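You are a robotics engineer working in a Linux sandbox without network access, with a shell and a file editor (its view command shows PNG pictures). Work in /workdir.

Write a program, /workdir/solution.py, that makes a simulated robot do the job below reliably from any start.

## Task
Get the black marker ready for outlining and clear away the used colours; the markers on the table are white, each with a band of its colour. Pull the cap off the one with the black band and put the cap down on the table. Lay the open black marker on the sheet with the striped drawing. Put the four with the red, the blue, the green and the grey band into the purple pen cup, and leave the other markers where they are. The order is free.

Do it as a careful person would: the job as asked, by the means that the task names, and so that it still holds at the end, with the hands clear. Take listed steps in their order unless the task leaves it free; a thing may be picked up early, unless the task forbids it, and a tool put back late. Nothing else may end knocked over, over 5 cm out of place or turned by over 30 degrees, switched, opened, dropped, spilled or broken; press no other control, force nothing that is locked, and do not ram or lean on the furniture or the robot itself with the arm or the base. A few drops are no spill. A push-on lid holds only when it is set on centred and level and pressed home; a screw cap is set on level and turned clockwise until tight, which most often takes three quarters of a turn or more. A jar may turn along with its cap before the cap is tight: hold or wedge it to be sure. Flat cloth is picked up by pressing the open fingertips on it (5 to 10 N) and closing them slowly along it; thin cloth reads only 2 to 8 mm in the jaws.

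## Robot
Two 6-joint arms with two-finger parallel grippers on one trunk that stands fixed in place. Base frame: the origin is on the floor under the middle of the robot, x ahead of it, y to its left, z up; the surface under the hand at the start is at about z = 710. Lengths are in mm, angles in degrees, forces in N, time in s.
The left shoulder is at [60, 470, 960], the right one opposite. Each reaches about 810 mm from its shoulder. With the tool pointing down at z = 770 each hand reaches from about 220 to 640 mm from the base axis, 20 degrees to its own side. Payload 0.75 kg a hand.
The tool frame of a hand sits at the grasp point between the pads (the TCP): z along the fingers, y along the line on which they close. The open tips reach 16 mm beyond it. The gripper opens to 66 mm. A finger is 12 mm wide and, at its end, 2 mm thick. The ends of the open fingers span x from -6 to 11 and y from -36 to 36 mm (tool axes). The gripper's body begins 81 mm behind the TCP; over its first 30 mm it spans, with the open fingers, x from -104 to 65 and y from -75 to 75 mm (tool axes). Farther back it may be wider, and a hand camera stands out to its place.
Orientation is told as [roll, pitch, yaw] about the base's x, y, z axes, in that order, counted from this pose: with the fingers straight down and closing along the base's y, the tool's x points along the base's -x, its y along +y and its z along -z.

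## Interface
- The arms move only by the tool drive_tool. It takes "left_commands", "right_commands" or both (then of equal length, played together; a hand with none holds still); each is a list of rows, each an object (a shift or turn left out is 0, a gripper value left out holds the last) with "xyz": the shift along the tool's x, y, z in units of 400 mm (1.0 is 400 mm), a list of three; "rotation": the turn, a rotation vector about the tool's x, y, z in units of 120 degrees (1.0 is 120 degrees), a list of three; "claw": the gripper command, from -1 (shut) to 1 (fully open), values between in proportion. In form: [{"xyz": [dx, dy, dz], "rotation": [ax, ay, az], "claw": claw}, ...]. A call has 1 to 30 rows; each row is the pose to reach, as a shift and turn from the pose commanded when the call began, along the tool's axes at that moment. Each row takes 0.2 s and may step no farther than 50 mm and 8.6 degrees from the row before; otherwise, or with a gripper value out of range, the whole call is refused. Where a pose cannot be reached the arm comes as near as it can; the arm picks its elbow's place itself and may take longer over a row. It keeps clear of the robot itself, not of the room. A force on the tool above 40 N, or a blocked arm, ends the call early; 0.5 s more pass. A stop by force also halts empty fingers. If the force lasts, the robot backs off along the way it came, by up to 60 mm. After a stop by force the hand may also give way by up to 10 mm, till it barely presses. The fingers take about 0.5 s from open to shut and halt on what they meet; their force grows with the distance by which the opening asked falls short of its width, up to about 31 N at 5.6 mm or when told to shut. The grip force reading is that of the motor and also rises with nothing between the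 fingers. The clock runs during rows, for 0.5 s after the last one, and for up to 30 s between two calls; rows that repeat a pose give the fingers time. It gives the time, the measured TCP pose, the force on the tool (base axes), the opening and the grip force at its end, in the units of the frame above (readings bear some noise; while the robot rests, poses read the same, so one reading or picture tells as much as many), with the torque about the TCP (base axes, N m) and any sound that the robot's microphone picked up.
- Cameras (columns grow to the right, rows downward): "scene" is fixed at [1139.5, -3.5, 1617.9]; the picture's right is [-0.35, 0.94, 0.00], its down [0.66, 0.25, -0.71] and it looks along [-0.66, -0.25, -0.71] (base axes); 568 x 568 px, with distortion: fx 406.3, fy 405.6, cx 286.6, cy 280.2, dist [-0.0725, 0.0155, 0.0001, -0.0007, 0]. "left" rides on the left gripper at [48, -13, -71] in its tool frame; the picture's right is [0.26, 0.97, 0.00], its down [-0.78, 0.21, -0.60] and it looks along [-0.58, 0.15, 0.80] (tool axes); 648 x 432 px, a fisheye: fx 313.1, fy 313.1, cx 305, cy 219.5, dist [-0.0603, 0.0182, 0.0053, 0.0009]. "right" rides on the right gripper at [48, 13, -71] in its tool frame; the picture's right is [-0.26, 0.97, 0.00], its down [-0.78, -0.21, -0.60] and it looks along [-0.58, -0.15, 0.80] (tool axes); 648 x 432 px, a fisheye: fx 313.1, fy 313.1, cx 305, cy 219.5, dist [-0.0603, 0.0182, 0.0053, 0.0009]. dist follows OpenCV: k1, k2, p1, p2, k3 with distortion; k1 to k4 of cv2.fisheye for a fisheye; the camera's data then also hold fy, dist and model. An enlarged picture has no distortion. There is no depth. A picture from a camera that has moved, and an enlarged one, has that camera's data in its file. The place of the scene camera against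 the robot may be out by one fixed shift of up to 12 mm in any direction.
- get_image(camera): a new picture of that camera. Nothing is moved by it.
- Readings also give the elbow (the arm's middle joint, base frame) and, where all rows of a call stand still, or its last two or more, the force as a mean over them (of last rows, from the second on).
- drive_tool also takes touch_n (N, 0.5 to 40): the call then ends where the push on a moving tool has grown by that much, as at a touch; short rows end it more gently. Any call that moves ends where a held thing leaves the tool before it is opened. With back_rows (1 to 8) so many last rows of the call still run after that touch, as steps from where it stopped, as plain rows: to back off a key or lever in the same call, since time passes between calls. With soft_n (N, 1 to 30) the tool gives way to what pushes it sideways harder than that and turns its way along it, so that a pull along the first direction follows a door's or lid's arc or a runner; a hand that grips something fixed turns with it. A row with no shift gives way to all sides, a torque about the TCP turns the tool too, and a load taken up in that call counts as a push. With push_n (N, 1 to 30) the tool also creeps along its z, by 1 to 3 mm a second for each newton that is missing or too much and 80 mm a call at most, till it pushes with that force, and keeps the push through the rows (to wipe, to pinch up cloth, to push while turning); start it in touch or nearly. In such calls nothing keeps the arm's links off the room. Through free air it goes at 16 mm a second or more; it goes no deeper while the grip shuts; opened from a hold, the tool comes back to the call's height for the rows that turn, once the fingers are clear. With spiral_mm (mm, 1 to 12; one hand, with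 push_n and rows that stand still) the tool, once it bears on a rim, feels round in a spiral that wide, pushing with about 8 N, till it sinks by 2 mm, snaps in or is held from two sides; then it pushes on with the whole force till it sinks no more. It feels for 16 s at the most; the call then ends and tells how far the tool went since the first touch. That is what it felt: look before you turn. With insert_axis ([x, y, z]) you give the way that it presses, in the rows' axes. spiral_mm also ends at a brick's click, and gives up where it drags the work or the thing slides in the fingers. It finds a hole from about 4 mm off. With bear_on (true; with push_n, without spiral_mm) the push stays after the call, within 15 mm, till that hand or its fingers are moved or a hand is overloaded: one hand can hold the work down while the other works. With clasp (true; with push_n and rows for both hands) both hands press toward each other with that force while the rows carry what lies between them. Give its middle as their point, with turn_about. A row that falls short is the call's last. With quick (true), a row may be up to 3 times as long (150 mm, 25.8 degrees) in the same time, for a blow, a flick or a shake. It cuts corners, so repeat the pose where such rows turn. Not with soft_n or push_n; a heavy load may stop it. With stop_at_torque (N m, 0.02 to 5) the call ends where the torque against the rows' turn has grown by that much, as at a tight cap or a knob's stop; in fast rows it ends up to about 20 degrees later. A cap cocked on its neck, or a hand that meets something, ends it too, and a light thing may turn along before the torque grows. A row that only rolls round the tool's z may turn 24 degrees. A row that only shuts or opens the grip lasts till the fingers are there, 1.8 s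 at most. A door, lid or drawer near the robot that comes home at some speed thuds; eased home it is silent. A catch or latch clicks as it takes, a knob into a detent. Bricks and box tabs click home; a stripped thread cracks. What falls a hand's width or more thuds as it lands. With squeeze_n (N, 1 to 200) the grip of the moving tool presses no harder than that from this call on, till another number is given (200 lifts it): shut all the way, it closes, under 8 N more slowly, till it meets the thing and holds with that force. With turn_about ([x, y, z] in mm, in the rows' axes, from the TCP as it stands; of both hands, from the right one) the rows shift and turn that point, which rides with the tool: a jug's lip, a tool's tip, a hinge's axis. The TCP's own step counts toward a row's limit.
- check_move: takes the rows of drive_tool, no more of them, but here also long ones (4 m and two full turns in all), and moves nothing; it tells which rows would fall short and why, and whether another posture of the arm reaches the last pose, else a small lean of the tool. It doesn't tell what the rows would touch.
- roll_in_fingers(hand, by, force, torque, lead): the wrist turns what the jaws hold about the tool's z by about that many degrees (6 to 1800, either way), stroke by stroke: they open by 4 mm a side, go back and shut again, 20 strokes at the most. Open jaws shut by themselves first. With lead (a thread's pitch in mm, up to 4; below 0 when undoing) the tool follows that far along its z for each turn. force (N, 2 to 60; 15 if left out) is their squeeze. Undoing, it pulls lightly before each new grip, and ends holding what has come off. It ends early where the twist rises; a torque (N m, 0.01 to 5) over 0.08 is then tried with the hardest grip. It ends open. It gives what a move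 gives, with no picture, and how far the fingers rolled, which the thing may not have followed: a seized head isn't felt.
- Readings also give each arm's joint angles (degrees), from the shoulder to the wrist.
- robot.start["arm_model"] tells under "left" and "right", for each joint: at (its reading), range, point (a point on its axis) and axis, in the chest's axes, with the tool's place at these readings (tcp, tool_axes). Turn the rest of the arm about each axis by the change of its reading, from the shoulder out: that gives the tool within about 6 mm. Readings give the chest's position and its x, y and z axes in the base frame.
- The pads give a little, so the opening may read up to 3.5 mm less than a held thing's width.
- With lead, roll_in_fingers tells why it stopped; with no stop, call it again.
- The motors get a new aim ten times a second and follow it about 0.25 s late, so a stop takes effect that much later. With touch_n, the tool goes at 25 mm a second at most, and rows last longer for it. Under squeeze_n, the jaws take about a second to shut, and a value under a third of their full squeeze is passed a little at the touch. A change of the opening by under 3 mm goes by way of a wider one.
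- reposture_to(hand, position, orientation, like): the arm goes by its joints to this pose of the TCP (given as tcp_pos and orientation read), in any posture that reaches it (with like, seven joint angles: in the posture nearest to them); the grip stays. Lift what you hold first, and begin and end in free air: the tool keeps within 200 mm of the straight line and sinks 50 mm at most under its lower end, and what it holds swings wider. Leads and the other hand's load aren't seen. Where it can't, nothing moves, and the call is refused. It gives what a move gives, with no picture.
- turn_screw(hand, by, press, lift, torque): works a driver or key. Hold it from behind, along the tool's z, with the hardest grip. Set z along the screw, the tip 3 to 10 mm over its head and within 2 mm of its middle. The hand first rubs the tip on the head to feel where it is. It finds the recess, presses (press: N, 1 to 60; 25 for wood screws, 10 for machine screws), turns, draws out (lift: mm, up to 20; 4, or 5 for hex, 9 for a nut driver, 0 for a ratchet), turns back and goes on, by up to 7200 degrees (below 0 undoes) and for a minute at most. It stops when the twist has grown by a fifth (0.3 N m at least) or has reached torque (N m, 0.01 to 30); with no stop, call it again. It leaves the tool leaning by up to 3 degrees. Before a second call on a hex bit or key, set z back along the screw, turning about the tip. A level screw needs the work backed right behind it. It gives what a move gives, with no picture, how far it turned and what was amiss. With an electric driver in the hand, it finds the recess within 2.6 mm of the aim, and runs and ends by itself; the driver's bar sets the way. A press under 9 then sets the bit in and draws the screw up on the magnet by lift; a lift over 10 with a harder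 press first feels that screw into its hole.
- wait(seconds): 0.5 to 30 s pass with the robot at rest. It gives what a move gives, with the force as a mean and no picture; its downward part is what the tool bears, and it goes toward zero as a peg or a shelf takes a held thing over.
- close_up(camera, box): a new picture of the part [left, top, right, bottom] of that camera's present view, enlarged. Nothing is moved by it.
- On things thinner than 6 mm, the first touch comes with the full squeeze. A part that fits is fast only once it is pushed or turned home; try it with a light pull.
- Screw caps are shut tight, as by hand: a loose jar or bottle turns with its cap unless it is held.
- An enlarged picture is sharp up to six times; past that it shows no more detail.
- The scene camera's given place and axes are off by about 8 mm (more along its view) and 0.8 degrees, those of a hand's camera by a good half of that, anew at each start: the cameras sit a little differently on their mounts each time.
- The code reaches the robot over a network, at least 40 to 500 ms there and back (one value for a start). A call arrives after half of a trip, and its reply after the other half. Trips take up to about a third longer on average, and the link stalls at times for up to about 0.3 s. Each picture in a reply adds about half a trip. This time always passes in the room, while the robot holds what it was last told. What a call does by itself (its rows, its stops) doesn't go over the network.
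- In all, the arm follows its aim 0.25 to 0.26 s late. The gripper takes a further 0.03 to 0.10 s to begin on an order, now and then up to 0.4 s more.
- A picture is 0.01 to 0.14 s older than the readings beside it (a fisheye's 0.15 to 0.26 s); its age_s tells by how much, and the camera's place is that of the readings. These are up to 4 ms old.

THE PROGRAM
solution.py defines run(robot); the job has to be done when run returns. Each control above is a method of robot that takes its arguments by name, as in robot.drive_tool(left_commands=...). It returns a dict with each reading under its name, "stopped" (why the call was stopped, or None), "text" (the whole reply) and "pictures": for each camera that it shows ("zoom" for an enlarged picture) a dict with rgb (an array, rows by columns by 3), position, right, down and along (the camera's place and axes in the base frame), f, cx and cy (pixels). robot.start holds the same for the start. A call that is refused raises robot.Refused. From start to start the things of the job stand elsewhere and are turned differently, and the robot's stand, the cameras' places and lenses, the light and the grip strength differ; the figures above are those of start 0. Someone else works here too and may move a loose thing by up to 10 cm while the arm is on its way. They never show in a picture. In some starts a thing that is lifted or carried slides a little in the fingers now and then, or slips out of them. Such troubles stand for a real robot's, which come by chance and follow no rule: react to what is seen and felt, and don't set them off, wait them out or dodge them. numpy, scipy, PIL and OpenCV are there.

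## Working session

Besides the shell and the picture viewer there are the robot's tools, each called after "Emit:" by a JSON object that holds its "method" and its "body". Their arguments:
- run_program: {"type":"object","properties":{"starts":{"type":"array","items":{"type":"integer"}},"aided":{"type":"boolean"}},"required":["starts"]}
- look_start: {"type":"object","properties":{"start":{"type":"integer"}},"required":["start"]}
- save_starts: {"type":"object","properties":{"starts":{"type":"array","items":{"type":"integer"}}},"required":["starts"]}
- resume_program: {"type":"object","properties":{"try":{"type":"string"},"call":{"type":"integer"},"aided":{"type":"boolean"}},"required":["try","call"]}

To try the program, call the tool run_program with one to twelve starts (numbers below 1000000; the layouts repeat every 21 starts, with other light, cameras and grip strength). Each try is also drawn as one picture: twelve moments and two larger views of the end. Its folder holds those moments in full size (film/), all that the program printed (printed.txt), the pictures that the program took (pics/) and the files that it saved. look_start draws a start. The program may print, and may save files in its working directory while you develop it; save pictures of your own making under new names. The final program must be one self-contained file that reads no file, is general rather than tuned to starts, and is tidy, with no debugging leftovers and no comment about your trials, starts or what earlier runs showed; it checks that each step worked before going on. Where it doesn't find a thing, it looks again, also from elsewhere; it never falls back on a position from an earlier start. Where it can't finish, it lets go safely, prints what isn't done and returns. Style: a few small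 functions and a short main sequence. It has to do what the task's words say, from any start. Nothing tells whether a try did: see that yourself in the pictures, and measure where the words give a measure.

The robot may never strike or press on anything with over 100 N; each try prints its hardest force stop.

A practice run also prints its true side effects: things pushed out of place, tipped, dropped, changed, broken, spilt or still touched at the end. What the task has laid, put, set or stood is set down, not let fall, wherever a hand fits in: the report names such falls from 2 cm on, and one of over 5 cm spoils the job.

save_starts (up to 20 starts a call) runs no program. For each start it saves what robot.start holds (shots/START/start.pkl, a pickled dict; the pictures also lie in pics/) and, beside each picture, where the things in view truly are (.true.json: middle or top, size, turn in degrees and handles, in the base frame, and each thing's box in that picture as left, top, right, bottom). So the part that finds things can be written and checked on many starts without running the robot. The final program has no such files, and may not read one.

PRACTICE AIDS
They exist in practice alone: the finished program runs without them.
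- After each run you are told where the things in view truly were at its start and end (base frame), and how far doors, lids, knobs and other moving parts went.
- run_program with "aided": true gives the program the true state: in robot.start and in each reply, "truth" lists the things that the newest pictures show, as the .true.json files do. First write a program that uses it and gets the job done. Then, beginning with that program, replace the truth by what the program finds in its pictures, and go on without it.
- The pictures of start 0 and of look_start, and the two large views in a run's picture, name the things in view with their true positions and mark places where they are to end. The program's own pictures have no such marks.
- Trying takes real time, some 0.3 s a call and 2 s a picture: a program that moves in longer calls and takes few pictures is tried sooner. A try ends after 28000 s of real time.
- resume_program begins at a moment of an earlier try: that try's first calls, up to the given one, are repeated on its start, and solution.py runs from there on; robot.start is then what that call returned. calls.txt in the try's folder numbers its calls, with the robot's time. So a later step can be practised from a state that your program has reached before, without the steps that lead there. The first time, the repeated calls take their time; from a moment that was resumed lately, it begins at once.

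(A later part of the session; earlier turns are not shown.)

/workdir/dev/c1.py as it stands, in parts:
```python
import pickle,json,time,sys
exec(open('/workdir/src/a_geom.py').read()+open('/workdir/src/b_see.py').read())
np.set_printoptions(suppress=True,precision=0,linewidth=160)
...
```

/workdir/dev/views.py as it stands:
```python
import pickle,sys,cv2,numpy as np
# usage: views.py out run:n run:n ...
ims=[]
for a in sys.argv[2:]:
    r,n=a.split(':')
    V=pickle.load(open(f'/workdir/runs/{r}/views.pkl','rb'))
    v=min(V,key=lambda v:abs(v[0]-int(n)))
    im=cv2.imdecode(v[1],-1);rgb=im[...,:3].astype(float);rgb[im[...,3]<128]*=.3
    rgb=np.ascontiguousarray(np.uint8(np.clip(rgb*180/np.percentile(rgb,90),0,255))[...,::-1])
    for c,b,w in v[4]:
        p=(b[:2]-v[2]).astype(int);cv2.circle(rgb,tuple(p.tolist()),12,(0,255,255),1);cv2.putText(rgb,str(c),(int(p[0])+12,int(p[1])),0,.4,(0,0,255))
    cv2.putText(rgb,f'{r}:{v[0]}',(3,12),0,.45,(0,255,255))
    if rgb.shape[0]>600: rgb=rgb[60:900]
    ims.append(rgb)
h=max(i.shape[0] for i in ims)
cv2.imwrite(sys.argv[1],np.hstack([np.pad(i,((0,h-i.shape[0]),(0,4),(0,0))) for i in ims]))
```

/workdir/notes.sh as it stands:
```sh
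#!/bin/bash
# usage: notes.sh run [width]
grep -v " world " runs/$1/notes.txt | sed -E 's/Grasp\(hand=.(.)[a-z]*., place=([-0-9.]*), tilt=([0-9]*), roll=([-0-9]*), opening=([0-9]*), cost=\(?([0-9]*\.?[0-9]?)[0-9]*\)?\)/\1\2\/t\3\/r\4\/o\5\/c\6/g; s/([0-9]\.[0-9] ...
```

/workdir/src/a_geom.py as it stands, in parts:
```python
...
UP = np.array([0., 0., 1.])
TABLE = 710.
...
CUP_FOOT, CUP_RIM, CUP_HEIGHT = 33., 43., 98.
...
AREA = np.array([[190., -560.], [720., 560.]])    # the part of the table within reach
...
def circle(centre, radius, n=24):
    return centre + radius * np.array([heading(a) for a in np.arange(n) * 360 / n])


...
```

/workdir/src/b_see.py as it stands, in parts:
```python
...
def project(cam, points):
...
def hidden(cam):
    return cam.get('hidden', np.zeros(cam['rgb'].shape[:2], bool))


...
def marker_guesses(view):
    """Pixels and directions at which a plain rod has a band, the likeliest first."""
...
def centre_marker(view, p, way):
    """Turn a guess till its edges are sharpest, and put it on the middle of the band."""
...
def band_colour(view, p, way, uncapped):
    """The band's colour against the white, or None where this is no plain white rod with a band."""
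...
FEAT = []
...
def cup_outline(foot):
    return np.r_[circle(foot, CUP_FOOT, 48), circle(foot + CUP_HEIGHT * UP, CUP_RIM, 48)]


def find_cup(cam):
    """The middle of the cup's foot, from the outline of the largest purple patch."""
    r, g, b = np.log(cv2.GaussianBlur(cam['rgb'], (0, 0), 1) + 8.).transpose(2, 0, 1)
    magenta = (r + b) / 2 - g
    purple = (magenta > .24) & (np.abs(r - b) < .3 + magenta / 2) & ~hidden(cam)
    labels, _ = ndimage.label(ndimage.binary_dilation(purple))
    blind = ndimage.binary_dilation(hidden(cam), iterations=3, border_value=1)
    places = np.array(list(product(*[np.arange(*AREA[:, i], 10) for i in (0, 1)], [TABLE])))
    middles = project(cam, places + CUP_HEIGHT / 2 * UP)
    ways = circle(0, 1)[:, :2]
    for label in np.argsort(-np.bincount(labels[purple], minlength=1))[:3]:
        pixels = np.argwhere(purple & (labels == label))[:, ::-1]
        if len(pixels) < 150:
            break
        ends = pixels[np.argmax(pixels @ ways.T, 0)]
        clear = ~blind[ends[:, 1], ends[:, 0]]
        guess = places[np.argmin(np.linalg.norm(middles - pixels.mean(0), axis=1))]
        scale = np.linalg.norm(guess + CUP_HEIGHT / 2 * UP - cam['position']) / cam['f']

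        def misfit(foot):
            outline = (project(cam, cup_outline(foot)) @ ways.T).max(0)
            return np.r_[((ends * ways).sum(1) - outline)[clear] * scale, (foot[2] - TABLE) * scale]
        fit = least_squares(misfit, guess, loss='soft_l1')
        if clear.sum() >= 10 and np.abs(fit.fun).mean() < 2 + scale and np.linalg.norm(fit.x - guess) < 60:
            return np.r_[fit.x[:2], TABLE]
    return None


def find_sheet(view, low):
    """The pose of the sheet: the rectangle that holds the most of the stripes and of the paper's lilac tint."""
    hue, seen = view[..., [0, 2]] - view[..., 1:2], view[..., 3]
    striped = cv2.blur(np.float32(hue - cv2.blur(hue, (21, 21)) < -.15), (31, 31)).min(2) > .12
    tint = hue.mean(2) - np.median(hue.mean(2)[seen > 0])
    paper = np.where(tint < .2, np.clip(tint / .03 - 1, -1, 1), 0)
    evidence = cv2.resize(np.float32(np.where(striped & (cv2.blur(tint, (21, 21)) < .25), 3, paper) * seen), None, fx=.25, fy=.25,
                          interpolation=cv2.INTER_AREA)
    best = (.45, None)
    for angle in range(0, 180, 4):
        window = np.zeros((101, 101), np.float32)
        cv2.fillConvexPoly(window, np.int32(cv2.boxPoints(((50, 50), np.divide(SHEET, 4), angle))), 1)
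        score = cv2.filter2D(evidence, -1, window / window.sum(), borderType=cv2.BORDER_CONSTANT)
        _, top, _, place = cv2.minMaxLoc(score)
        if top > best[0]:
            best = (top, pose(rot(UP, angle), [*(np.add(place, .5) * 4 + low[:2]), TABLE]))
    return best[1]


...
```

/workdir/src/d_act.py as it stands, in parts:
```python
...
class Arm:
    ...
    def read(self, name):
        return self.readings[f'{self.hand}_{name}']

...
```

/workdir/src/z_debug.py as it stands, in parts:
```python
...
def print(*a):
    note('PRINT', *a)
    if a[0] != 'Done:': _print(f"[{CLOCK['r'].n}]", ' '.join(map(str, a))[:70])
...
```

```bash
cd /workdir; for r in 011_start3 011_start10; do ./notes.sh $r 170 | grep -B3 "did not"; done; for r in 011_start*; do :; done; for r in 1 3 10; do ./notes.sh 011_start$r | grep -E "calibration" | sed 's/.*\] \(0\.[0-9]*\)/\1/'; ./notes.sh 011_start$r | grep tips | awk '{printf "%s ",$4}'; echo; ./notes.sh 011_start$r | grep -E "search|pull|STOP"; done; ls runs/011_start19/pics | grep -E "^(52|53)" | tr '\n' ' '
```

```text
[229 337s] sight grey l-40.0/t12/r0/o36/c3.3 [('grey', ([ 1.3, -4.2, 0. ]), (-0.49))]
[247 355s] lower [24.5 24.3 23.4 27.9 25.5] [1.8 1.1 4.8 5.3] [-0.3 -0.6 25. ] [-16.9, 14.1, 2.5]
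[247 355s] tips 12.20
[247 355s] PRINT the left fingers did not come down on the table
--
[344 483s] sight grey l-76.0/t22/r-12/o36/c1.1 [('grey', ([ 2.8, -2.9, 0. ]), (0.0))]
[359 499s] lower [25. 25.1 25.2 25.3 24.6] [-2.8 0.1 2.2 3.7] [ 0.6 -1.6 24.7] [-4.4, 5.8, -0.1]
[359 499s] tips 6.72
[359 499s] PRINT the left fingers did not come down on the table
[325 445s] sight red r21.0/t12/r22/o26/c9.2 [('red', ([2.6, 1.6, 0. ]), (-0.99))]
[345 472s] lower [25. 25. 25.1 25.1 25.6] [-1.4 0.8 0.2 4.8] [ 0.4 1.2 25.9] [-7.2, -9.2, 1.7]
[345 472s] tips 6.50
[345 472s] PRINT the right fingers did not come down on the table
0.35 [129, 126, 78, 98, 75, 115, 93, 122, 111, 96, 80, 117, 143, 146] 57
1.00 0.34 -0.81 -1.39 0.23 2.15 1.95 -0.87 0.76 
[636 829s] pull [ 8.2 44.3 0.3] [7.3, -6.7, -1.1] 11.8 11.9
[696 913s] search black marker [373.4 45.8 710. ] None
[703 929s] search black marker [373.4 45.8 710. ] None
[709 943s] search black marker [373.4 45.8 710. ] None
[717 960s] search black marker [430. 0. 716.] None
[724 976s] search black marker [430. 0. 716.] None
[730 988s] search black marker [430. 0. 716.] None
[739 1010s] search black marker [290. 0. 716.] None
[746 1026s] search black marker [290. 0. 716.] None
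[752 1039s] search black marker [290. 0. 716.] None
[763 1067s] search black marker [430. 140. 716.] None
[770 1084s] search black marker [430. 140. 716.] None
[776 1098s] search black marker [430. 140. 716.] None
[787 1125s] search black marker [290. 140. 716.] None
[793 1139s] search black marker [290. 140. 716.] None
[799 1153s] search black marker [290. 140. 716.] None
[810 1182s] search black marker [ 430. -140. 716.] None
[816 1196s] search black marker [ 430. -140. 716.] None
[823 1213s] search black marker [ 430. -140. 716.] None
[833 1239s] search black marker [570. 0. 716.] None
[839 1251s] search black marker [570. 0. 716.] None
[846 1268s] search black marker [570. 0. 716.] None
[857 1296s] search black marker [ 290. -140. 716.] Marker(colour='black', band=([ 356.8, -242.6, 716. ]), way=([0.1, 1. , 0. ]))
0.39 [121, 108, 112, 111, 80, 119, 82, 79, 105, 84, 115, 131, 95, 105] 4
-3.16 12.20 -1.44 -1.94 6.72 -2.62 -1.82 -0.58 0.15 14.29 -0.91 -1.36 0.42 
[791 984s] pull [-8.8 44. -0. ] [3.2, -7.6, 0.5] 12.0 11.6
0.37 [148, 132, 115, 60, 92, 122, 73, 68, 158, 74, 171, 63, 67, 38] 471 58
1.96 1.36 6.50 0.24 -3.16 2.73 1.39 1.41 -2.18 2.08 
[687 868s] pull [-8.1 45. -0. ] [5.9, -8.6, 0.1] 12.0 11.6
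520_right.json 520_right.png 526_right.json 526_right.png 535_right.json 535_right.png 
```

```bash
cd /workdir; python3 dev/views.py /tmp/v1.png 011_start1:685; python3 dev/views.py /tmp/v2.png 011_start1:816 011_start1:857;  ls runs/011_start19/pics | grep -E "^(49|50|51).*png" | tr '\n' ' '; cat > dev/g1.py <<'EOF'
from c1 import *
import glob
def load(f):
    c=json.load(open(f[:-4]+'.json'));c={k:np.array(v) if isinstance(v,list) else v for k,v in c.items()};c['rgb']=cv2.imread(f)[...,::-1].copy();return c
if __name__=='__main__':
  for f in sorted(glob.glob('/workdir/runs/011_start19/pics/[45]??_scene.png')):
    c=load(f);print(f[-13:-10],find_cup(c),end=' ')
EOF
cd dev; python3 g1.py
```

```text
491_left.png 492_scene.png 493_zoom.png 498_scene.png 499_zoom.png 500_zoom.png 501_zoom.png 502_zoom.png 503_zoom.png 504_zoom.png 505_zoom.png 506_zoom.png 507_scene.png 513_right.png 405 None 412 [283. 105. 710.] 421 [283. 105. 710.] 435 [284. 105. 710.] 457 [283. 105. 710.] 461 [283. 105. 710.] 492 None 498 None 507 None 567 None 576 None 
```

```bash
cd /workdir; python3 - <<'EOF'
import cv2,numpy as np
a=cv2.imread('runs/011_start19/pics/498_scene.png')[200:400,330:530];b=cv2.imread('runs/011_start19/pics/405_scene.png')[200:400,330:530]
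a=cv2.resize(np.hstack([a,b]),None,fx=2.5,fy=2.5,interpolation=cv2.INTER_NEAREST)
v1=cv2.imread('/tmp/v1.png')[40:420,:380];v2=cv2.imread('/tmp/v2.png')
r=np.hstack([v1,v2]);W=max(a.shape[1],r.shape[1])
cv2.imwrite('/tmp/m.png',np.vstack([np.pad(x,((0,0),(0,W-x.shape[1]),(0,0))) for x in (np.uint8(np.clip(a*1.5,0,255)),r)]))
EOF
```

```text
(no output)
```

View /tmp/m.png

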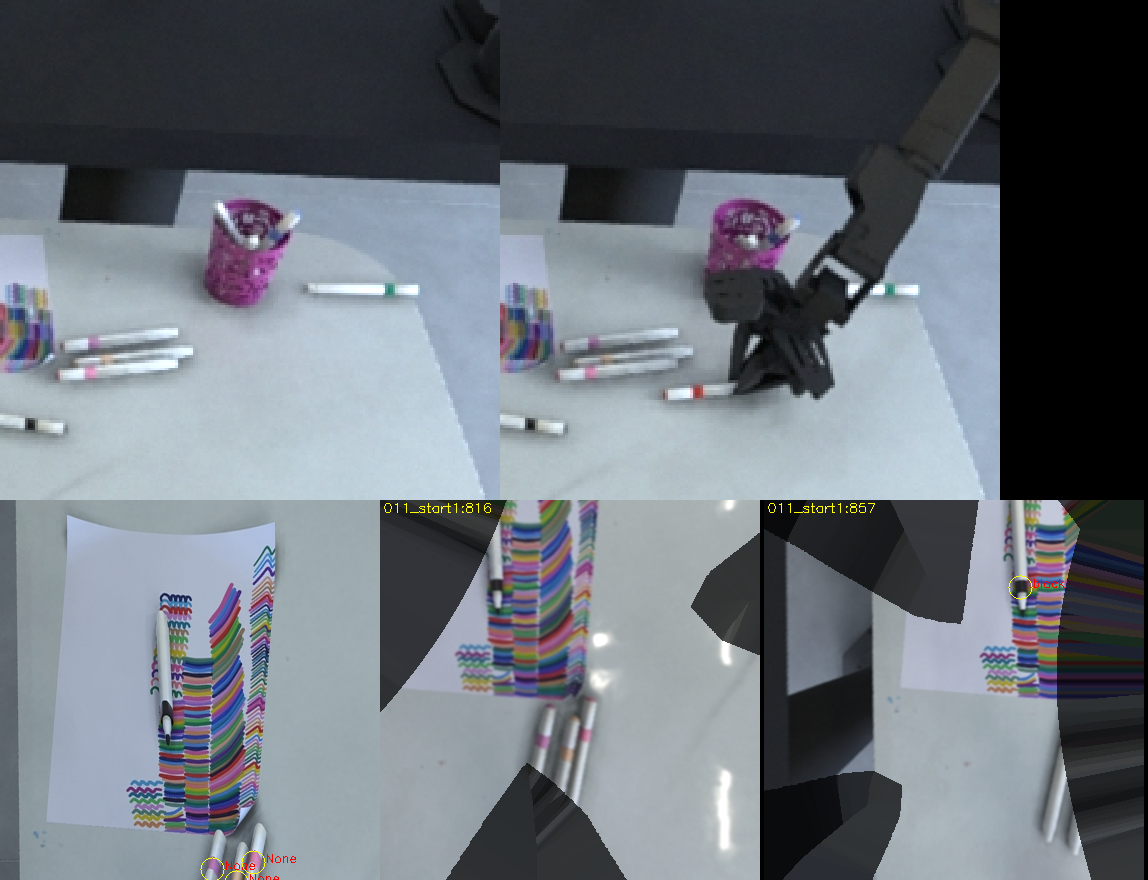

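```bash
cd /workdir; python3 - <<'EOF'
p='src/b_see.py';s=open(p).read()
a=s.index("def find_cup(");b=s.index("def find_sheet(")
s=s[:a]+'''def find_cup(cam):
    """The middle of the cup's foot, from the outline of a large purple patch and the purple next to it."""
    def outline(foot):
        return (project(cam, cup_outline(foot)) @ ways.T).max(0)

    def misfit(foot):
        return np.r_[((ends * ways).sum(1) - outline(foot))[clear], foot[2] - TABLE] * scale
    r, g, b = np.log(cv2.GaussianBlur(cam['rgb'], (0, 0), 1) + 8.).transpose(2, 0, 1)
    magenta = (r + b) / 2 - g
    purple = (magenta > .24) & (np.abs(r - b) < .3 + magenta / 2) & ~hidden(cam)
    pixels, labels = np.argwhere(purple)[:, ::-1], ndimage.label(ndimage.binary_dilation(purple))[0][purple]
    blind = ndimage.binary_dilation(hidden(cam), iterations=3, border_value=1)
    places = np.array(list(product(*[np.arange(*AREA[:, i], 10) for i in (0, 1)], [TABLE])))
    middles, ways = project(cam, places + CUP_HEIGHT / 2 * UP), circle(0, 1)[:, :2]
    for label in np.argsort(-np.bincount(labels, minlength=1))[:3]:
        patch = labels == label
        if patch.sum() < 150:
            break
        guess = places[np.argmin(np.linalg.norm(middles - pixels[patch].mean(0), axis=1))]
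        scale = np.linalg.norm(guess + CUP_HEIGHT / 2 * UP - cam['position']) / cam['f']
        for margin in (14, 6, 0):
            ends = pixels[patch][np.argmax(pixels[patch] @ ways.T, 0)]
            clear = ~blind[ends[:, 1], ends[:, 0]]
            fit = least_squares(misfit, guess, loss='soft_l1')
            patch = (labels == label) | (pixels @ ways.T < outline(fit.x) + margin / scale).all(1)
        if clear.sum() >= 10 and np.abs(fit.fun).mean() < 2 + scale and np.linalg.norm(fit.x - guess) < 60:
            return np.r_[fit.x[:2], TABLE]
    return None


'''+s[b:]
open(p,'w').write(s)
EOF
cd dev; cat > g2.py <<'EOF'
from g1 import *
import os
for r in sys.argv[1:]:
  out=[]
  fs=sorted(glob.glob(f'/workdir/runs/{r}/pics/*_scene.png'),key=lambda f:int(f.split('/')[-1].split('_')[0]))[:70]
  for f in fs:
    n=int(f.split('/')[-1].split('_')[0]);c=find_cup(load(f));z=f.replace(f'{n:03d}_scene',f'{n+1:03d}_zoom');k=None
    if os.path.exists(z) and not os.path.exists(f.replace(f'{n:03d}_scene',f'{n+2:03d}_zoom')): k=find_cup(load(z))
    out.append((n,c,k))
  m=np.median([c for n,c,k in out if c is not None],axis=0)
  f=lambda c:'-' if c is None else f'{np.linalg.norm(c-m):.0f}'
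  print(r,m,' '.join(f'{f(c)}/{f(k)}' for n,c,k in out))
EOF
python3 g2.py 011_start19 011_start1 011_start3 011_start10 010_start2
cat > g3.py <<'EOF'
from c1 import *
np.set_printoptions(suppress=True,precision=2,linewidth=200)
import glob
for f in sorted(glob.glob('/workdir/runs/01*/views.pkl')):
    V=[v for v in pickle.load(open(f,'rb')) if v[3][0]>900]
    n,png,low,eye=V[-1][:4]
    im=cv2.imdecode(png,-1).astype(np.float32);v=np.dstack([np.log(im[...,:3]+8),im[...,3]/255])[100:420,50:300].copy()
    G=marker_guesses(v)
    for i,(p,w) in enumerate(G[:3]):
        p2,w2=centre_marker(v,p,w);c=band_colour(v,p2,w2,True);print(f[14:25],i,p2+low+[50,100],w2,np.array(FEAT),c)
EOF
python3 g3.py
```

```text
011_start19 [285. 107. 710.] 2/- 2/- 2/- 2/- 2/17 2/16 2/17 2/1 2/17 2/1 1/4 2/- 2/16 2/- 2/16 2/17 2/16 2/1 2/14 2/- 2/16 2/- 2/16 2/- 2/16 2/15 -/- -/- 2/- 2/16 2/4 2/15 2/1 1/11 0/- 0/- 0/- 0/- 1/- 0/- 0/- 1/- 1/- 0/- 1/- 1/- 0/- 0/- 1/- 1/- 0/- 0/- 1/- 1/- 1/- 1/- 1/- 0/- 0/- 1/- 1/- 1/- 1/- 1/- 0/- 0/- 1/- 0/- 1/- 1/-
011_start1 [399. 134. 710.] 0/- 0/- 0/- 0/- 0/13 0/13 0/13 0/- 0/13 0/- 0/1 0/- 0/13 0/- 0/13 0/13 0/13 0/- 0/1 0/- 0/13 0/- 0/13 0/13 0/13 0/- 0/5 0/- 0/13 0/- 0/13 0/13 0/13 0/- 0/1 0/- 0/13 0/- 0/13 0/13 0/13 0/5 0/- 0/13 0/13 0/12 0/- 0/13 0/378 0/- 0/13 0/-
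011_start3 [426. 157. 710.] 0/- 0/- 0/- 0/- 0/1 0/1 0/1 0/1 0/2 0/- 0/1 0/- 0/1 -/- 0/- 0/1 -/- 0/1 0/1 0/- 0/1 0/1 0/- 0/1 0/1 0/1 0/2 0/2 0/- 0/1 0/- 0/1 0/1 0/1 0/- 1/2 0/- 0/1 0/- 0/1 0/1 0/1 0/2 1/2 1/- 1/1 0/- 0/1 1/1 1/1 1/- 1/- 0/1 1/1 0/1 1/2 1/1 1/- 0/- 1/1
011_start10 [432. 112. 710.] 0/- 1/- 1/- 0/- 1/3 1/3 1/3 0/1 0/3 0/- 0/3 1/- 0/3 0/3 0/3 0/1 0/3 0/- 0/3 0/- 0/3 0/3 0/- 0/3 0/3 0/3 0/1 0/3 0/- 0/4 0/- 0/4 0/3 0/3 0/1 1/3 1/- 1/4 0/- 0/4 1/4 1/4 0/3 0/- 1/4 0/4 0/4 1/4 1/4 0/- 0/- 0/3
010_start2 [353.  31. 710.] 6/- 7/- 6/- 6/- 6/5 6/5 6/5 6/- 6/5 6/5 6/5 6/- 6/5 6/5 1/12 1/- 1/12 1/12 5/15 5/- 4/15 5/- 4/15 5/- 5/15 5/- 5/15 5/- 5/16 5/- 5/15 5/- 5/15
010_start2/ 0 [ 437.32 -338.96] [-0.37  0.93] [ 0.52  0.18  0.18  0.11  0.38  0.29 -0.01 -0.13 -0.99] None
010_start2/ 1 [ 395.18 -181.52] [-0.98 -0.21] [ 0.45  0.39  0.3   0.26  0.47  0.21 -0.03 -0.    0.09] None
010_start2/ 2 [ 393.67 -182.54] [-0.96 -0.28] [ 0.39  0.22  0.15 -0.01 -0.01  0.07  0.8   0.45  0.02] None
010_start6/ 0 [ 359.21 -359.54] [-0.02 -1.  ] [ 0.97  0.79  0.04  0.06  0.17  0.32  0.17  0.14 -1.35] [-1.35 -0.01  0.12]
010_start6/ 1 [ 358.32 -359.57] [-0.1  -0.99] [ 0.41  0.54  0.05  0.23  1.1   0.28  0.27  0.12 -1.31] None
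010_start6/ 2 [ 359.35 -359.51] [-0.01 -1.  ] [ 0.97  0.74  0.04  0.04  0.16  0.33  0.28  0.2  -1.36] [-1.36 -0.01  0.12]Traceback (most recent call last):
  File "/workdir/dev/g3.py", line 6, in <module>
    n,png,low,eye=V[-1][:4]
                  ~^^^^
IndexError: list index out of range
```

```bash
cd /workdir; cat build.sh; wc -l src/*.py; cat src/a_geom.py src/b_see.py
```

```text
#!/bin/bash
# usage: build.sh [snaps|plain]
cd /workdir/src
cat a_geom.py b_see.py c_plan.py d_act.py e_job.py z_debug.py > ../solution.py
if [ "$1" = snaps ]; then echo "SNAPS = True" >> ../solution.py; else echo "SNAPS = False" >> ../solution.py; fi
python3 -c "import ast;ast.parse(open('../solution.py').read())"
  112 src/a_geom.py
  240 src/b_see.py
  212 src/c_plan.py
  251 src/d_act.py
  252 src/e_job.py
   50 src/y_collect.py
   43 src/z_debug.py
 1160 total
"""Uncap the black marker, lay it on the striped drawing and put four used markers into the pen cup."""
from contextlib import suppress
from dataclasses import dataclass, field, replace
from functools import partial
from itertools import compress, product
from operator import itemgetter

import cv2
import numpy as np
from scipy import ndimage
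from scipy.optimize import least_squares
from scipy.spatial import ConvexHull, KDTree
from scipy.spatial.transform import Rotation

HANDS = ('left', 'right')
USED = ('blue', 'grey', 'red', 'green')
UP = np.array([0., 0., 1.])
TABLE = 710.
AXIS = TABLE + 6                 # height of a lying marker's axis
TAIL, TIP = -96., 36.            # ends of a marker, counted from its band toward the cap
CUP_FOOT, CUP_RIM, CUP_HEIGHT = 33., 43., 98.
SHEET = (297., 210.)
BY_CAP, BY_TAIL, BY_MIDDLE = 21., -76., (-20., -40.)    # places to hold a marker
PULL = 45.                       # how far the cap is drawn
HIGH = TABLE + 150               # clear of all that stands on the table
AREA = np.array([[190., -560.], [720., 560.]])    # the part of the table within reach
PLATFORM = (160., 835.)          # x and z of the edge that the arms stand behind
# A band against the white beside it, in log colour: brightness, red over green, blue over green.
BANDS = {'black': (-1.27, 0, .03), 'blue': (-.41, -.2, .37), 'red': (-.88, 1.11, -.03),
         'green': (-.88, -1.2, -.15), 'grey': (-.24, -.01, -.02)}

SHOULDER = {'left': np.array([60., 470., 960.]), 'right': np.array([60., -470., 960.])}
UPPER_ARM, FOREARM, WRIST, CROOK = 305.9, 300., 200., 11.3
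FLANGE = np.array([[0., 0, 1], [0, 1, 0], [-1, 0, 0]])
JOINT_LOW = np.array([-170, -60, 36, -170, 14, -170])
JOINT_HIGH = np.array([170, 68, 150, 170, 122, 170])
DOWN = np.diag([-1., 1., -1.])


class Trouble(Exception):
    """A step did not work; the job goes on after a fresh look."""


class Stopped(Trouble):
    """The robot ended a move early."""


class Lost(Trouble):
    """No camera finds a thing."""


# ---------------------------------------------------------------- geometry

def unit(v):
    return np.asarray(v, float) / np.linalg.norm(v)


def rot(axis, degrees):
    return cv2.Rodrigues(unit(axis) * np.radians(degrees))[0]


def heading(degrees):
    return np.array([np.cos(np.radians(degrees)), np.sin(np.radians(degrees)), 0.])


def pose(R, p):
    T = np.eye(4)
    T[:3, :3], T[:3, 3] = R, p
    return T


def apply(T, points):
    return np.asarray(points) @ T[:3, :3].T + T[:3, 3]


def shifted(T, by):
    return pose(T[:3, :3], T[:3, 3] + by)


def circle(centre, radius, n=24):
    return centre + radius * np.array([heading(a) for a in np.arange(n) * 360 / n])


def forward(hand, q):
    """Tool pose for the six joint angles."""
    a, b = np.radians([q[1] + CROOK, q[1] + q[2]])
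    wrist = rot(UP, q[0]) @ [UPPER_ARM * np.sin(a) + FOREARM * np.sin(b), 0,
                             UPPER_ARM * np.cos(a) + FOREARM * np.cos(b)]
    R = (rot(UP, q[0]) @ rot([0, 1, 0], q[1] + q[2] - 90)
         @ Rotation.from_euler('XYX', q[3:], degrees=True).as_matrix() @ FLANGE)
    return pose(R, SHOULDER[hand] + wrist + WRIST * R[:, 2])


def joints(hand, T):
    """The six joint angles for a tool pose, with the elbow up."""
    def corner(a, b, c):
        return np.degrees(np.arccos(np.clip((a * a + b * b - c * c) / (2 * a * b), -1, 1)))
    x, y, z = T[:3, 3] - WRIST * T[:3, 2] - SHOULDER[hand]
    span, turn = np.sqrt(x * x + y * y + z * z), np.degrees(np.arctan2(y, x))
    lift = np.degrees(np.arccos(z / span)) - corner(UPPER_ARM, span, FOREARM) - CROOK
    bend = 180 - corner(UPPER_ARM, FOREARM, span) + CROOK
    W = (rot(UP, turn) @ rot([0, 1, 0], lift + bend - 90)).T @ T[:3, :3] @ FLANGE.T
    wrist = np.arctan2([W[1, 0], np.hypot(W[0, 1], W[0, 2]), W[0, 1]], [-W[2, 0], W[0, 0], W[0, 2]])
    return np.array([turn, lift, bend, *np.degrees(wrist)])


def joint_room(hand, poses):
    """Degrees left to the nearest joint limit over these poses."""
    q = np.array([joints(hand, T) for T in poses])
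    return min((q - JOINT_LOW).min(), (JOINT_HIGH - q).min())


# ---------------------------------------------------------------- seeing

@dataclass
class Marker:
    colour: str          # None for the ones that stay
    band: np.ndarray     # middle of the band
    way: np.ndarray      # from the tail toward the cap

    def at(self, s):
        return self.band + np.multiply.outer(s, self.way)

    def points(self):
        return self.at(np.linspace(TAIL + 4, TIP - 4, 18))

    def lies_like(self, other):
        return np.linalg.norm(self.band - other.band) < 15 and self.way @ other.way > .985


def project(cam, points):
    X = (np.asarray(points, float) - cam['position']) @ np.array([cam['right'], cam['down'], cam['along']]).T
    xy = X[..., :2] / np.maximum(X[..., 2:], 1e-3)
    r = np.linalg.norm(xy, axis=-1, keepdims=True) + 1e-9
    k = cam.get('dist')
    if cam.get('model') == 'fisheye':
        xy = xy * np.arctan(r) / r * np.polyval([*k[::-1], 1], np.arctan(r) ** 2)
    elif k is not None:
        xy = xy * np.polyval([k[4], k[1], k[0], 1], np.minimum(r * r, 2))
    return xy * [cam['f'], cam.get('fy', cam['f'])] + [cam['cx'], cam['cy']]


def hidden(cam):
    return cam.get('hidden', np.zeros(cam['rgb'].shape[:2], bool))


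def top_view(cams, low, high):
    """The pictures as one map of the table, a pixel a millimetre: log colour and, fourth, whether it was seen."""
    size = np.round(np.subtract(high, low)).astype(int)[:2]
    x, y = np.meshgrid(*[low[i] + np.arange(2 * size[i]) / 2 - .25 for i in (0, 1)])
    points = np.dstack([x, y, np.full_like(x, AXIS)])
    total = 0
    for cam in cams:
        weight = ndimage.distance_transform_edt(np.pad(~hidden(cam), 1))[1:-1, 1:-1]
        picture = np.dstack([cam['rgb'] * weight[..., None], weight]).astype(np.float32)
        total = total + cv2.remap(picture, project(cam, points).astype(np.float32), None, cv2.INTER_LINEAR)
    total = cv2.resize(total, tuple(size), interpolation=cv2.INTER_AREA)
    seen = total[..., 3] > .5
    nearest = ndimage.distance_transform_edt(~seen, return_distances=False, return_indices=True)
    rgb = (total[..., :3] / (total[..., 3:] + 1e-6))[tuple(nearest)]
    return np.dstack([np.log(rgb + 8), seen]).astype(np.float32)


def rod_evidence(view):
    """High on a light ridge between two edges that runs along the rows."""
    def beside(a, d):
        return np.roll(a, -d, 0)
    light = cv2.blur(view @ np.float32([1 / 3, 1 / 3, 1 / 3, 0]), (22, 1))
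    edge = cv2.blur(cv2.dilate(np.abs(beside(light, 1) - beside(light, -1)), np.ones((3, 1))), (1, 3))
    dark, bright = cv2.erode(light, np.ones((5, 1))), cv2.dilate(light, np.ones((7, 1)))
    best = 0
    for r in (6, 8, 10):
        ridge = bright - np.maximum(beside(dark, -r - 1), beside(dark, r + 1))
        best = np.maximum(best, ridge * np.sqrt(beside(edge, -r) * beside(edge, r)))
    return np.sqrt(best) * (cv2.blur(view[..., 3], (22, 9)) > .9)


def marker_guesses(view):
    """Pixels and directions at which a plain rod has a band, the likeliest first."""
    extent, guesses = np.array(view.shape[1::-1]), []
    for angle in range(0, 180, 4):
        R = rot(UP, angle)[:2, :2]
        size = (np.abs(R) @ extent + [100, 20]).astype(int)
        A = np.c_[R, extent / 2 - R @ size / 2]
        turned = cv2.warpAffine(view, A, tuple(size), flags=cv2.INTER_LINEAR | cv2.WARP_INVERSE_MAP)
        rod, colour = rod_evidence(turned), cv2.blur(turned, (11, 9))
        for sign in (1, -1):
            v, u = np.nonzero(np.minimum.reduce([np.roll(rod, -sign * s, 1) for s in (-22, -48, -76)]) > .015)

            def along(a, *places):
                return np.stack([a[v, (u + sign * s) % size[0]] for s in places])
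            white, band = along(colour, 14, -17, -32, -47, -62, -77)[..., :3], colour[v, u, :3]
            dip = np.linalg.norm(np.maximum(white[:3] - band, 0), axis=2).min(0)
            white[0] = np.where(dip[:, None] > .8, white[1], white[0])      # a black one may have no cap
            uneven = np.abs(white - np.median(white, 0)).mean((0, 2))
            plain = np.ptp(white - white.mean(2, keepdims=True), axis=0).max(1) < .14
            score = along(rod, 20, -22, -48, -76).prod(0) ** .125 * dip / (.04 + uneven) * plain
            peaks = np.zeros(rod.shape, np.float32)
            peaks[v, u] = score
            for i in np.flatnonzero((peaks[v, u] >= cv2.dilate(peaks, np.ones((9, 15)))[v, u]) & (score > .6)):
                guesses.append((score[i], A @ [u[i], v[i], 1], sign * R[:, 0]))
    return [g[1:] for g in sorted(guesses, key=lambda g: -g[0])]


def strip(view, p, way, first, last, half):
    """The part of a map that lies along a marker, the marker's axis in the middle row."""
    A = np.c_[way, [-way[1], way[0]]]
    return cv2.warpAffine(view, np.c_[A, p + A @ [first, -half]], (last - first + 1, 2 * half + 1),
                          flags=cv2.INTER_LINEAR | cv2.WARP_INVERSE_MAP, borderMode=cv2.BORDER_REPLICATE)


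def centre_marker(view, p, way):
    """Turn a guess till its edges are sharpest, and put it on the middle of the band."""
    def sharpness(w):
        return np.abs(np.diff(strip(view, p, w, -85, 28, 9)[..., :3].mean((1, 2)))).sum()
    for _ in range(2):
        way = max((rot(UP, a)[:2, :2] @ way for a in np.arange(-4, 4.1, .5)), key=sharpness)
        near = strip(view, p, way, -24, 24, 11)[..., :3]
        change = near - np.median(np.r_['1', near[:, :14], near[:, -14:]], 1, keepdims=True)
        band = np.median(change[8:15, 21:28], (0, 1))
        depth = change @ unit(band + 1e-6)
        alike = np.clip(2 * depth / np.linalg.norm(band + 1e-6), 0, 1) * (depth > .9 * np.linalg.norm(change, axis=2))
        fit = cv2.blur(alike, (13, 13))[6:17, 18:31]
        across, along = ndimage.center_of_mass(np.maximum(fit - .85 * fit.max(), 0) + 1e-9)
        p = p + (along - 6) * way + (across - 5) * np.array([-way[1], way[0]])
    return p, way


def band_colour(view, p, way, uncapped):
    """The band's colour against the white, or None where this is no plain white rod with a band."""
    def slopes(part):
        return np.diff(cv2.blur(part[..., :3].mean(2), (9, 1)), axis=0)

    def hue(part):
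        return (part[..., :3] - part[..., :3].mean(2, keepdims=True))[5:-5].mean(0)

    def stain(part):
        return np.percentile(np.linalg.norm(hue(part) - np.median(hue(barrel), 0), axis=1), 90)

    def likeness(part):
        return (profile @ slopes(part) / (np.linalg.norm(slopes(part), axis=0) * np.linalg.norm(profile) + 1e-9)).mean()

    def share(part):
        return (profile @ slopes(part)).mean() / (profile @ profile + 1e-9)
    barrel, cap, beyond = (strip(view, p, way, *ends, 8) for ends in ((-85, -11), (11, 27), (-126, -108)))
    profile = np.median(slopes(barrel), 1)
    rod = likeness(barrel) > .8 and np.abs(profile).sum() > .45 and stain(barrel) < .1 and share(beyond) < .5
    capped = likeness(cap) > .3 and stain(cap) < .15
    line = strip(view, p, way, -32, 22, 3)[..., :3].mean(0)
    r, g, b = line[29:36].mean(0) - np.mean([line[:22].mean(0), line[42:].mean(0)][:1 + capped], 0)
    colour = np.array([(r + g + b) / 3, r - g, b - g])
    FEAT[:] = likeness(barrel), np.abs(profile).sum(), stain(barrel), likeness(cap), share(cap), stain(cap), share(beyond), likeness(beyond), (r + g + b) / 3
    if colour_name(colour) == 'grey':        # so faint that a shadow can pass for it
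        capped = capped and likeness(cap) > .65 and share(cap) > .45
    if rod and barrel[4:-4, :, 3].mean() > .9 and min(r, g, b) < -.1:
        return colour if capped or uncapped and colour_name(colour) == 'black' else None
    return None


FEAT = []
def colour_name(colour):
    for name, known in BANDS.items():
        strength = colour @ known / np.dot(known, known)
        if .45 < strength < 1.8 and unit(colour) @ unit(known) > .94:
            return name
    return None


def find_markers(view, low, eye, uncapped):
    """The markers in a map whose corner lies at low, the clearest first; the black one may be uncapped."""
    found, tested = [], 0

    def taken(p, way):
        points = Marker(None, np.r_[p + low[:2], AXIS], np.r_[way, 0]).points()
        return any((np.linalg.norm(points[:, None] - m.points(), axis=2).min(1) < 9).mean() > .3 for m in found)
    for p, way in marker_guesses(view):
        if tested < 120 and not taken(p, way):
            tested += 1
            p, way = centre_marker(view, p, way)
            colour = band_colour(view, p, way, uncapped)
            if colour is not None and not taken(p, way):
                marker = Marker(colour_name(colour), np.r_[p + low[:2], AXIS], np.r_[way, 0])
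                marker.feat = list(FEAT)
                sight = eye - marker.band
                marker.band = marker.at(5 * (sight @ marker.way) / sight[2])    # the band's top was seen
                found.append(marker)
    return found


def cup_outline(foot):
    return np.r_[circle(foot, CUP_FOOT, 48), circle(foot + CUP_HEIGHT * UP, CUP_RIM, 48)]


def find_cup(cam):
    """The middle of the cup's foot, from the outline of a large purple patch and the purple next to it."""
    def outline(foot):
        return (project(cam, cup_outline(foot)) @ ways.T).max(0)

    def misfit(foot):
        return np.r_[((ends * ways).sum(1) - outline(foot))[clear], foot[2] - TABLE] * scale
    r, g, b = np.log(cv2.GaussianBlur(cam['rgb'], (0, 0), 1) + 8.).transpose(2, 0, 1)
    magenta = (r + b) / 2 - g
    purple = (magenta > .24) & (np.abs(r - b) < .3 + magenta / 2) & ~hidden(cam)
    pixels, labels = np.argwhere(purple)[:, ::-1], ndimage.label(ndimage.binary_dilation(purple))[0][purple]
    blind = ndimage.binary_dilation(hidden(cam), iterations=3, border_value=1)
    places = np.array(list(product(*[np.arange(*AREA[:, i], 10) for i in (0, 1)], [TABLE])))
    middles, ways = project(cam, places + CUP_HEIGHT / 2 * UP), circle(0, 1)[:, :2]
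    for label in np.argsort(-np.bincount(labels, minlength=1))[:3]:
        patch = labels == label
        if patch.sum() < 150:
            break
        guess = places[np.argmin(np.linalg.norm(middles - pixels[patch].mean(0), axis=1))]
        scale = np.linalg.norm(guess + CUP_HEIGHT / 2 * UP - cam['position']) / cam['f']
        for margin in (14, 6, 0):
            ends = pixels[patch][np.argmax(pixels[patch] @ ways.T, 0)]
            clear = ~blind[ends[:, 1], ends[:, 0]]
            fit = least_squares(misfit, guess, loss='soft_l1')
            patch = (labels == label) | (pixels @ ways.T < outline(fit.x) + margin / scale).all(1)
        if clear.sum() >= 10 and np.abs(fit.fun).mean() < 2 + scale and np.linalg.norm(fit.x - guess) < 60:
            return np.r_[fit.x[:2], TABLE]
    return None


def find_sheet(view, low):
    """The pose of the sheet: the rectangle that holds the most of the stripes and of the paper's lilac tint."""
    hue, seen = view[..., [0, 2]] - view[..., 1:2], view[..., 3]
    striped = cv2.blur(np.float32(hue - cv2.blur(hue, (21, 21)) < -.15), (31, 31)).min(2) > .12
    tint = hue.mean(2) - np.median(hue.mean(2)[seen > 0])
    paper = np.where(tint < .2, np.clip(tint / .03 - 1, -1, 1), 0)
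    evidence = cv2.resize(np.float32(np.where(striped & (cv2.blur(tint, (21, 21)) < .25), 3, paper) * seen), None, fx=.25, fy=.25,
                          interpolation=cv2.INTER_AREA)
    best = (.45, None)
    for angle in range(0, 180, 4):
        window = np.zeros((101, 101), np.float32)
        cv2.fillConvexPoly(window, np.int32(cv2.boxPoints(((50, 50), np.divide(SHEET, 4), angle))), 1)
        score = cv2.filter2D(evidence, -1, window / window.sum(), borderType=cv2.BORDER_CONSTANT)
        _, top, _, place = cv2.minMaxLoc(score)
        if top > best[0]:
            best = (top, pose(rot(UP, angle), [*(np.add(place, .5) * 4 + low[:2]), TABLE]))
    return best[1]


def bare_table(view, low, things):
    """Points of the plain stretches that no edge parts from the space between these things."""
    edges = cv2.morphologyEx(cv2.GaussianBlur(view, (0, 0), 2), cv2.MORPH_GRADIENT, np.ones((5, 5))).max(2) > .04
    labels, _ = ndimage.label(ndimage.distance_transform_edt(~edges * view[..., 3]) > 14)
    between = cv2.fillConvexPoly(np.zeros(labels.shape, np.uint8), cv2.convexHull(np.int32(things - low)), 1)
    chosen = np.unique(labels[cv2.erode(between, np.ones((61, 61))) > 0])
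    points = np.argwhere(np.isin(labels, chosen[chosen > 0])[::10, ::10])[:, ::-1] * 10 + low
    return points[KDTree(things).query(points)[0] < 140]
```

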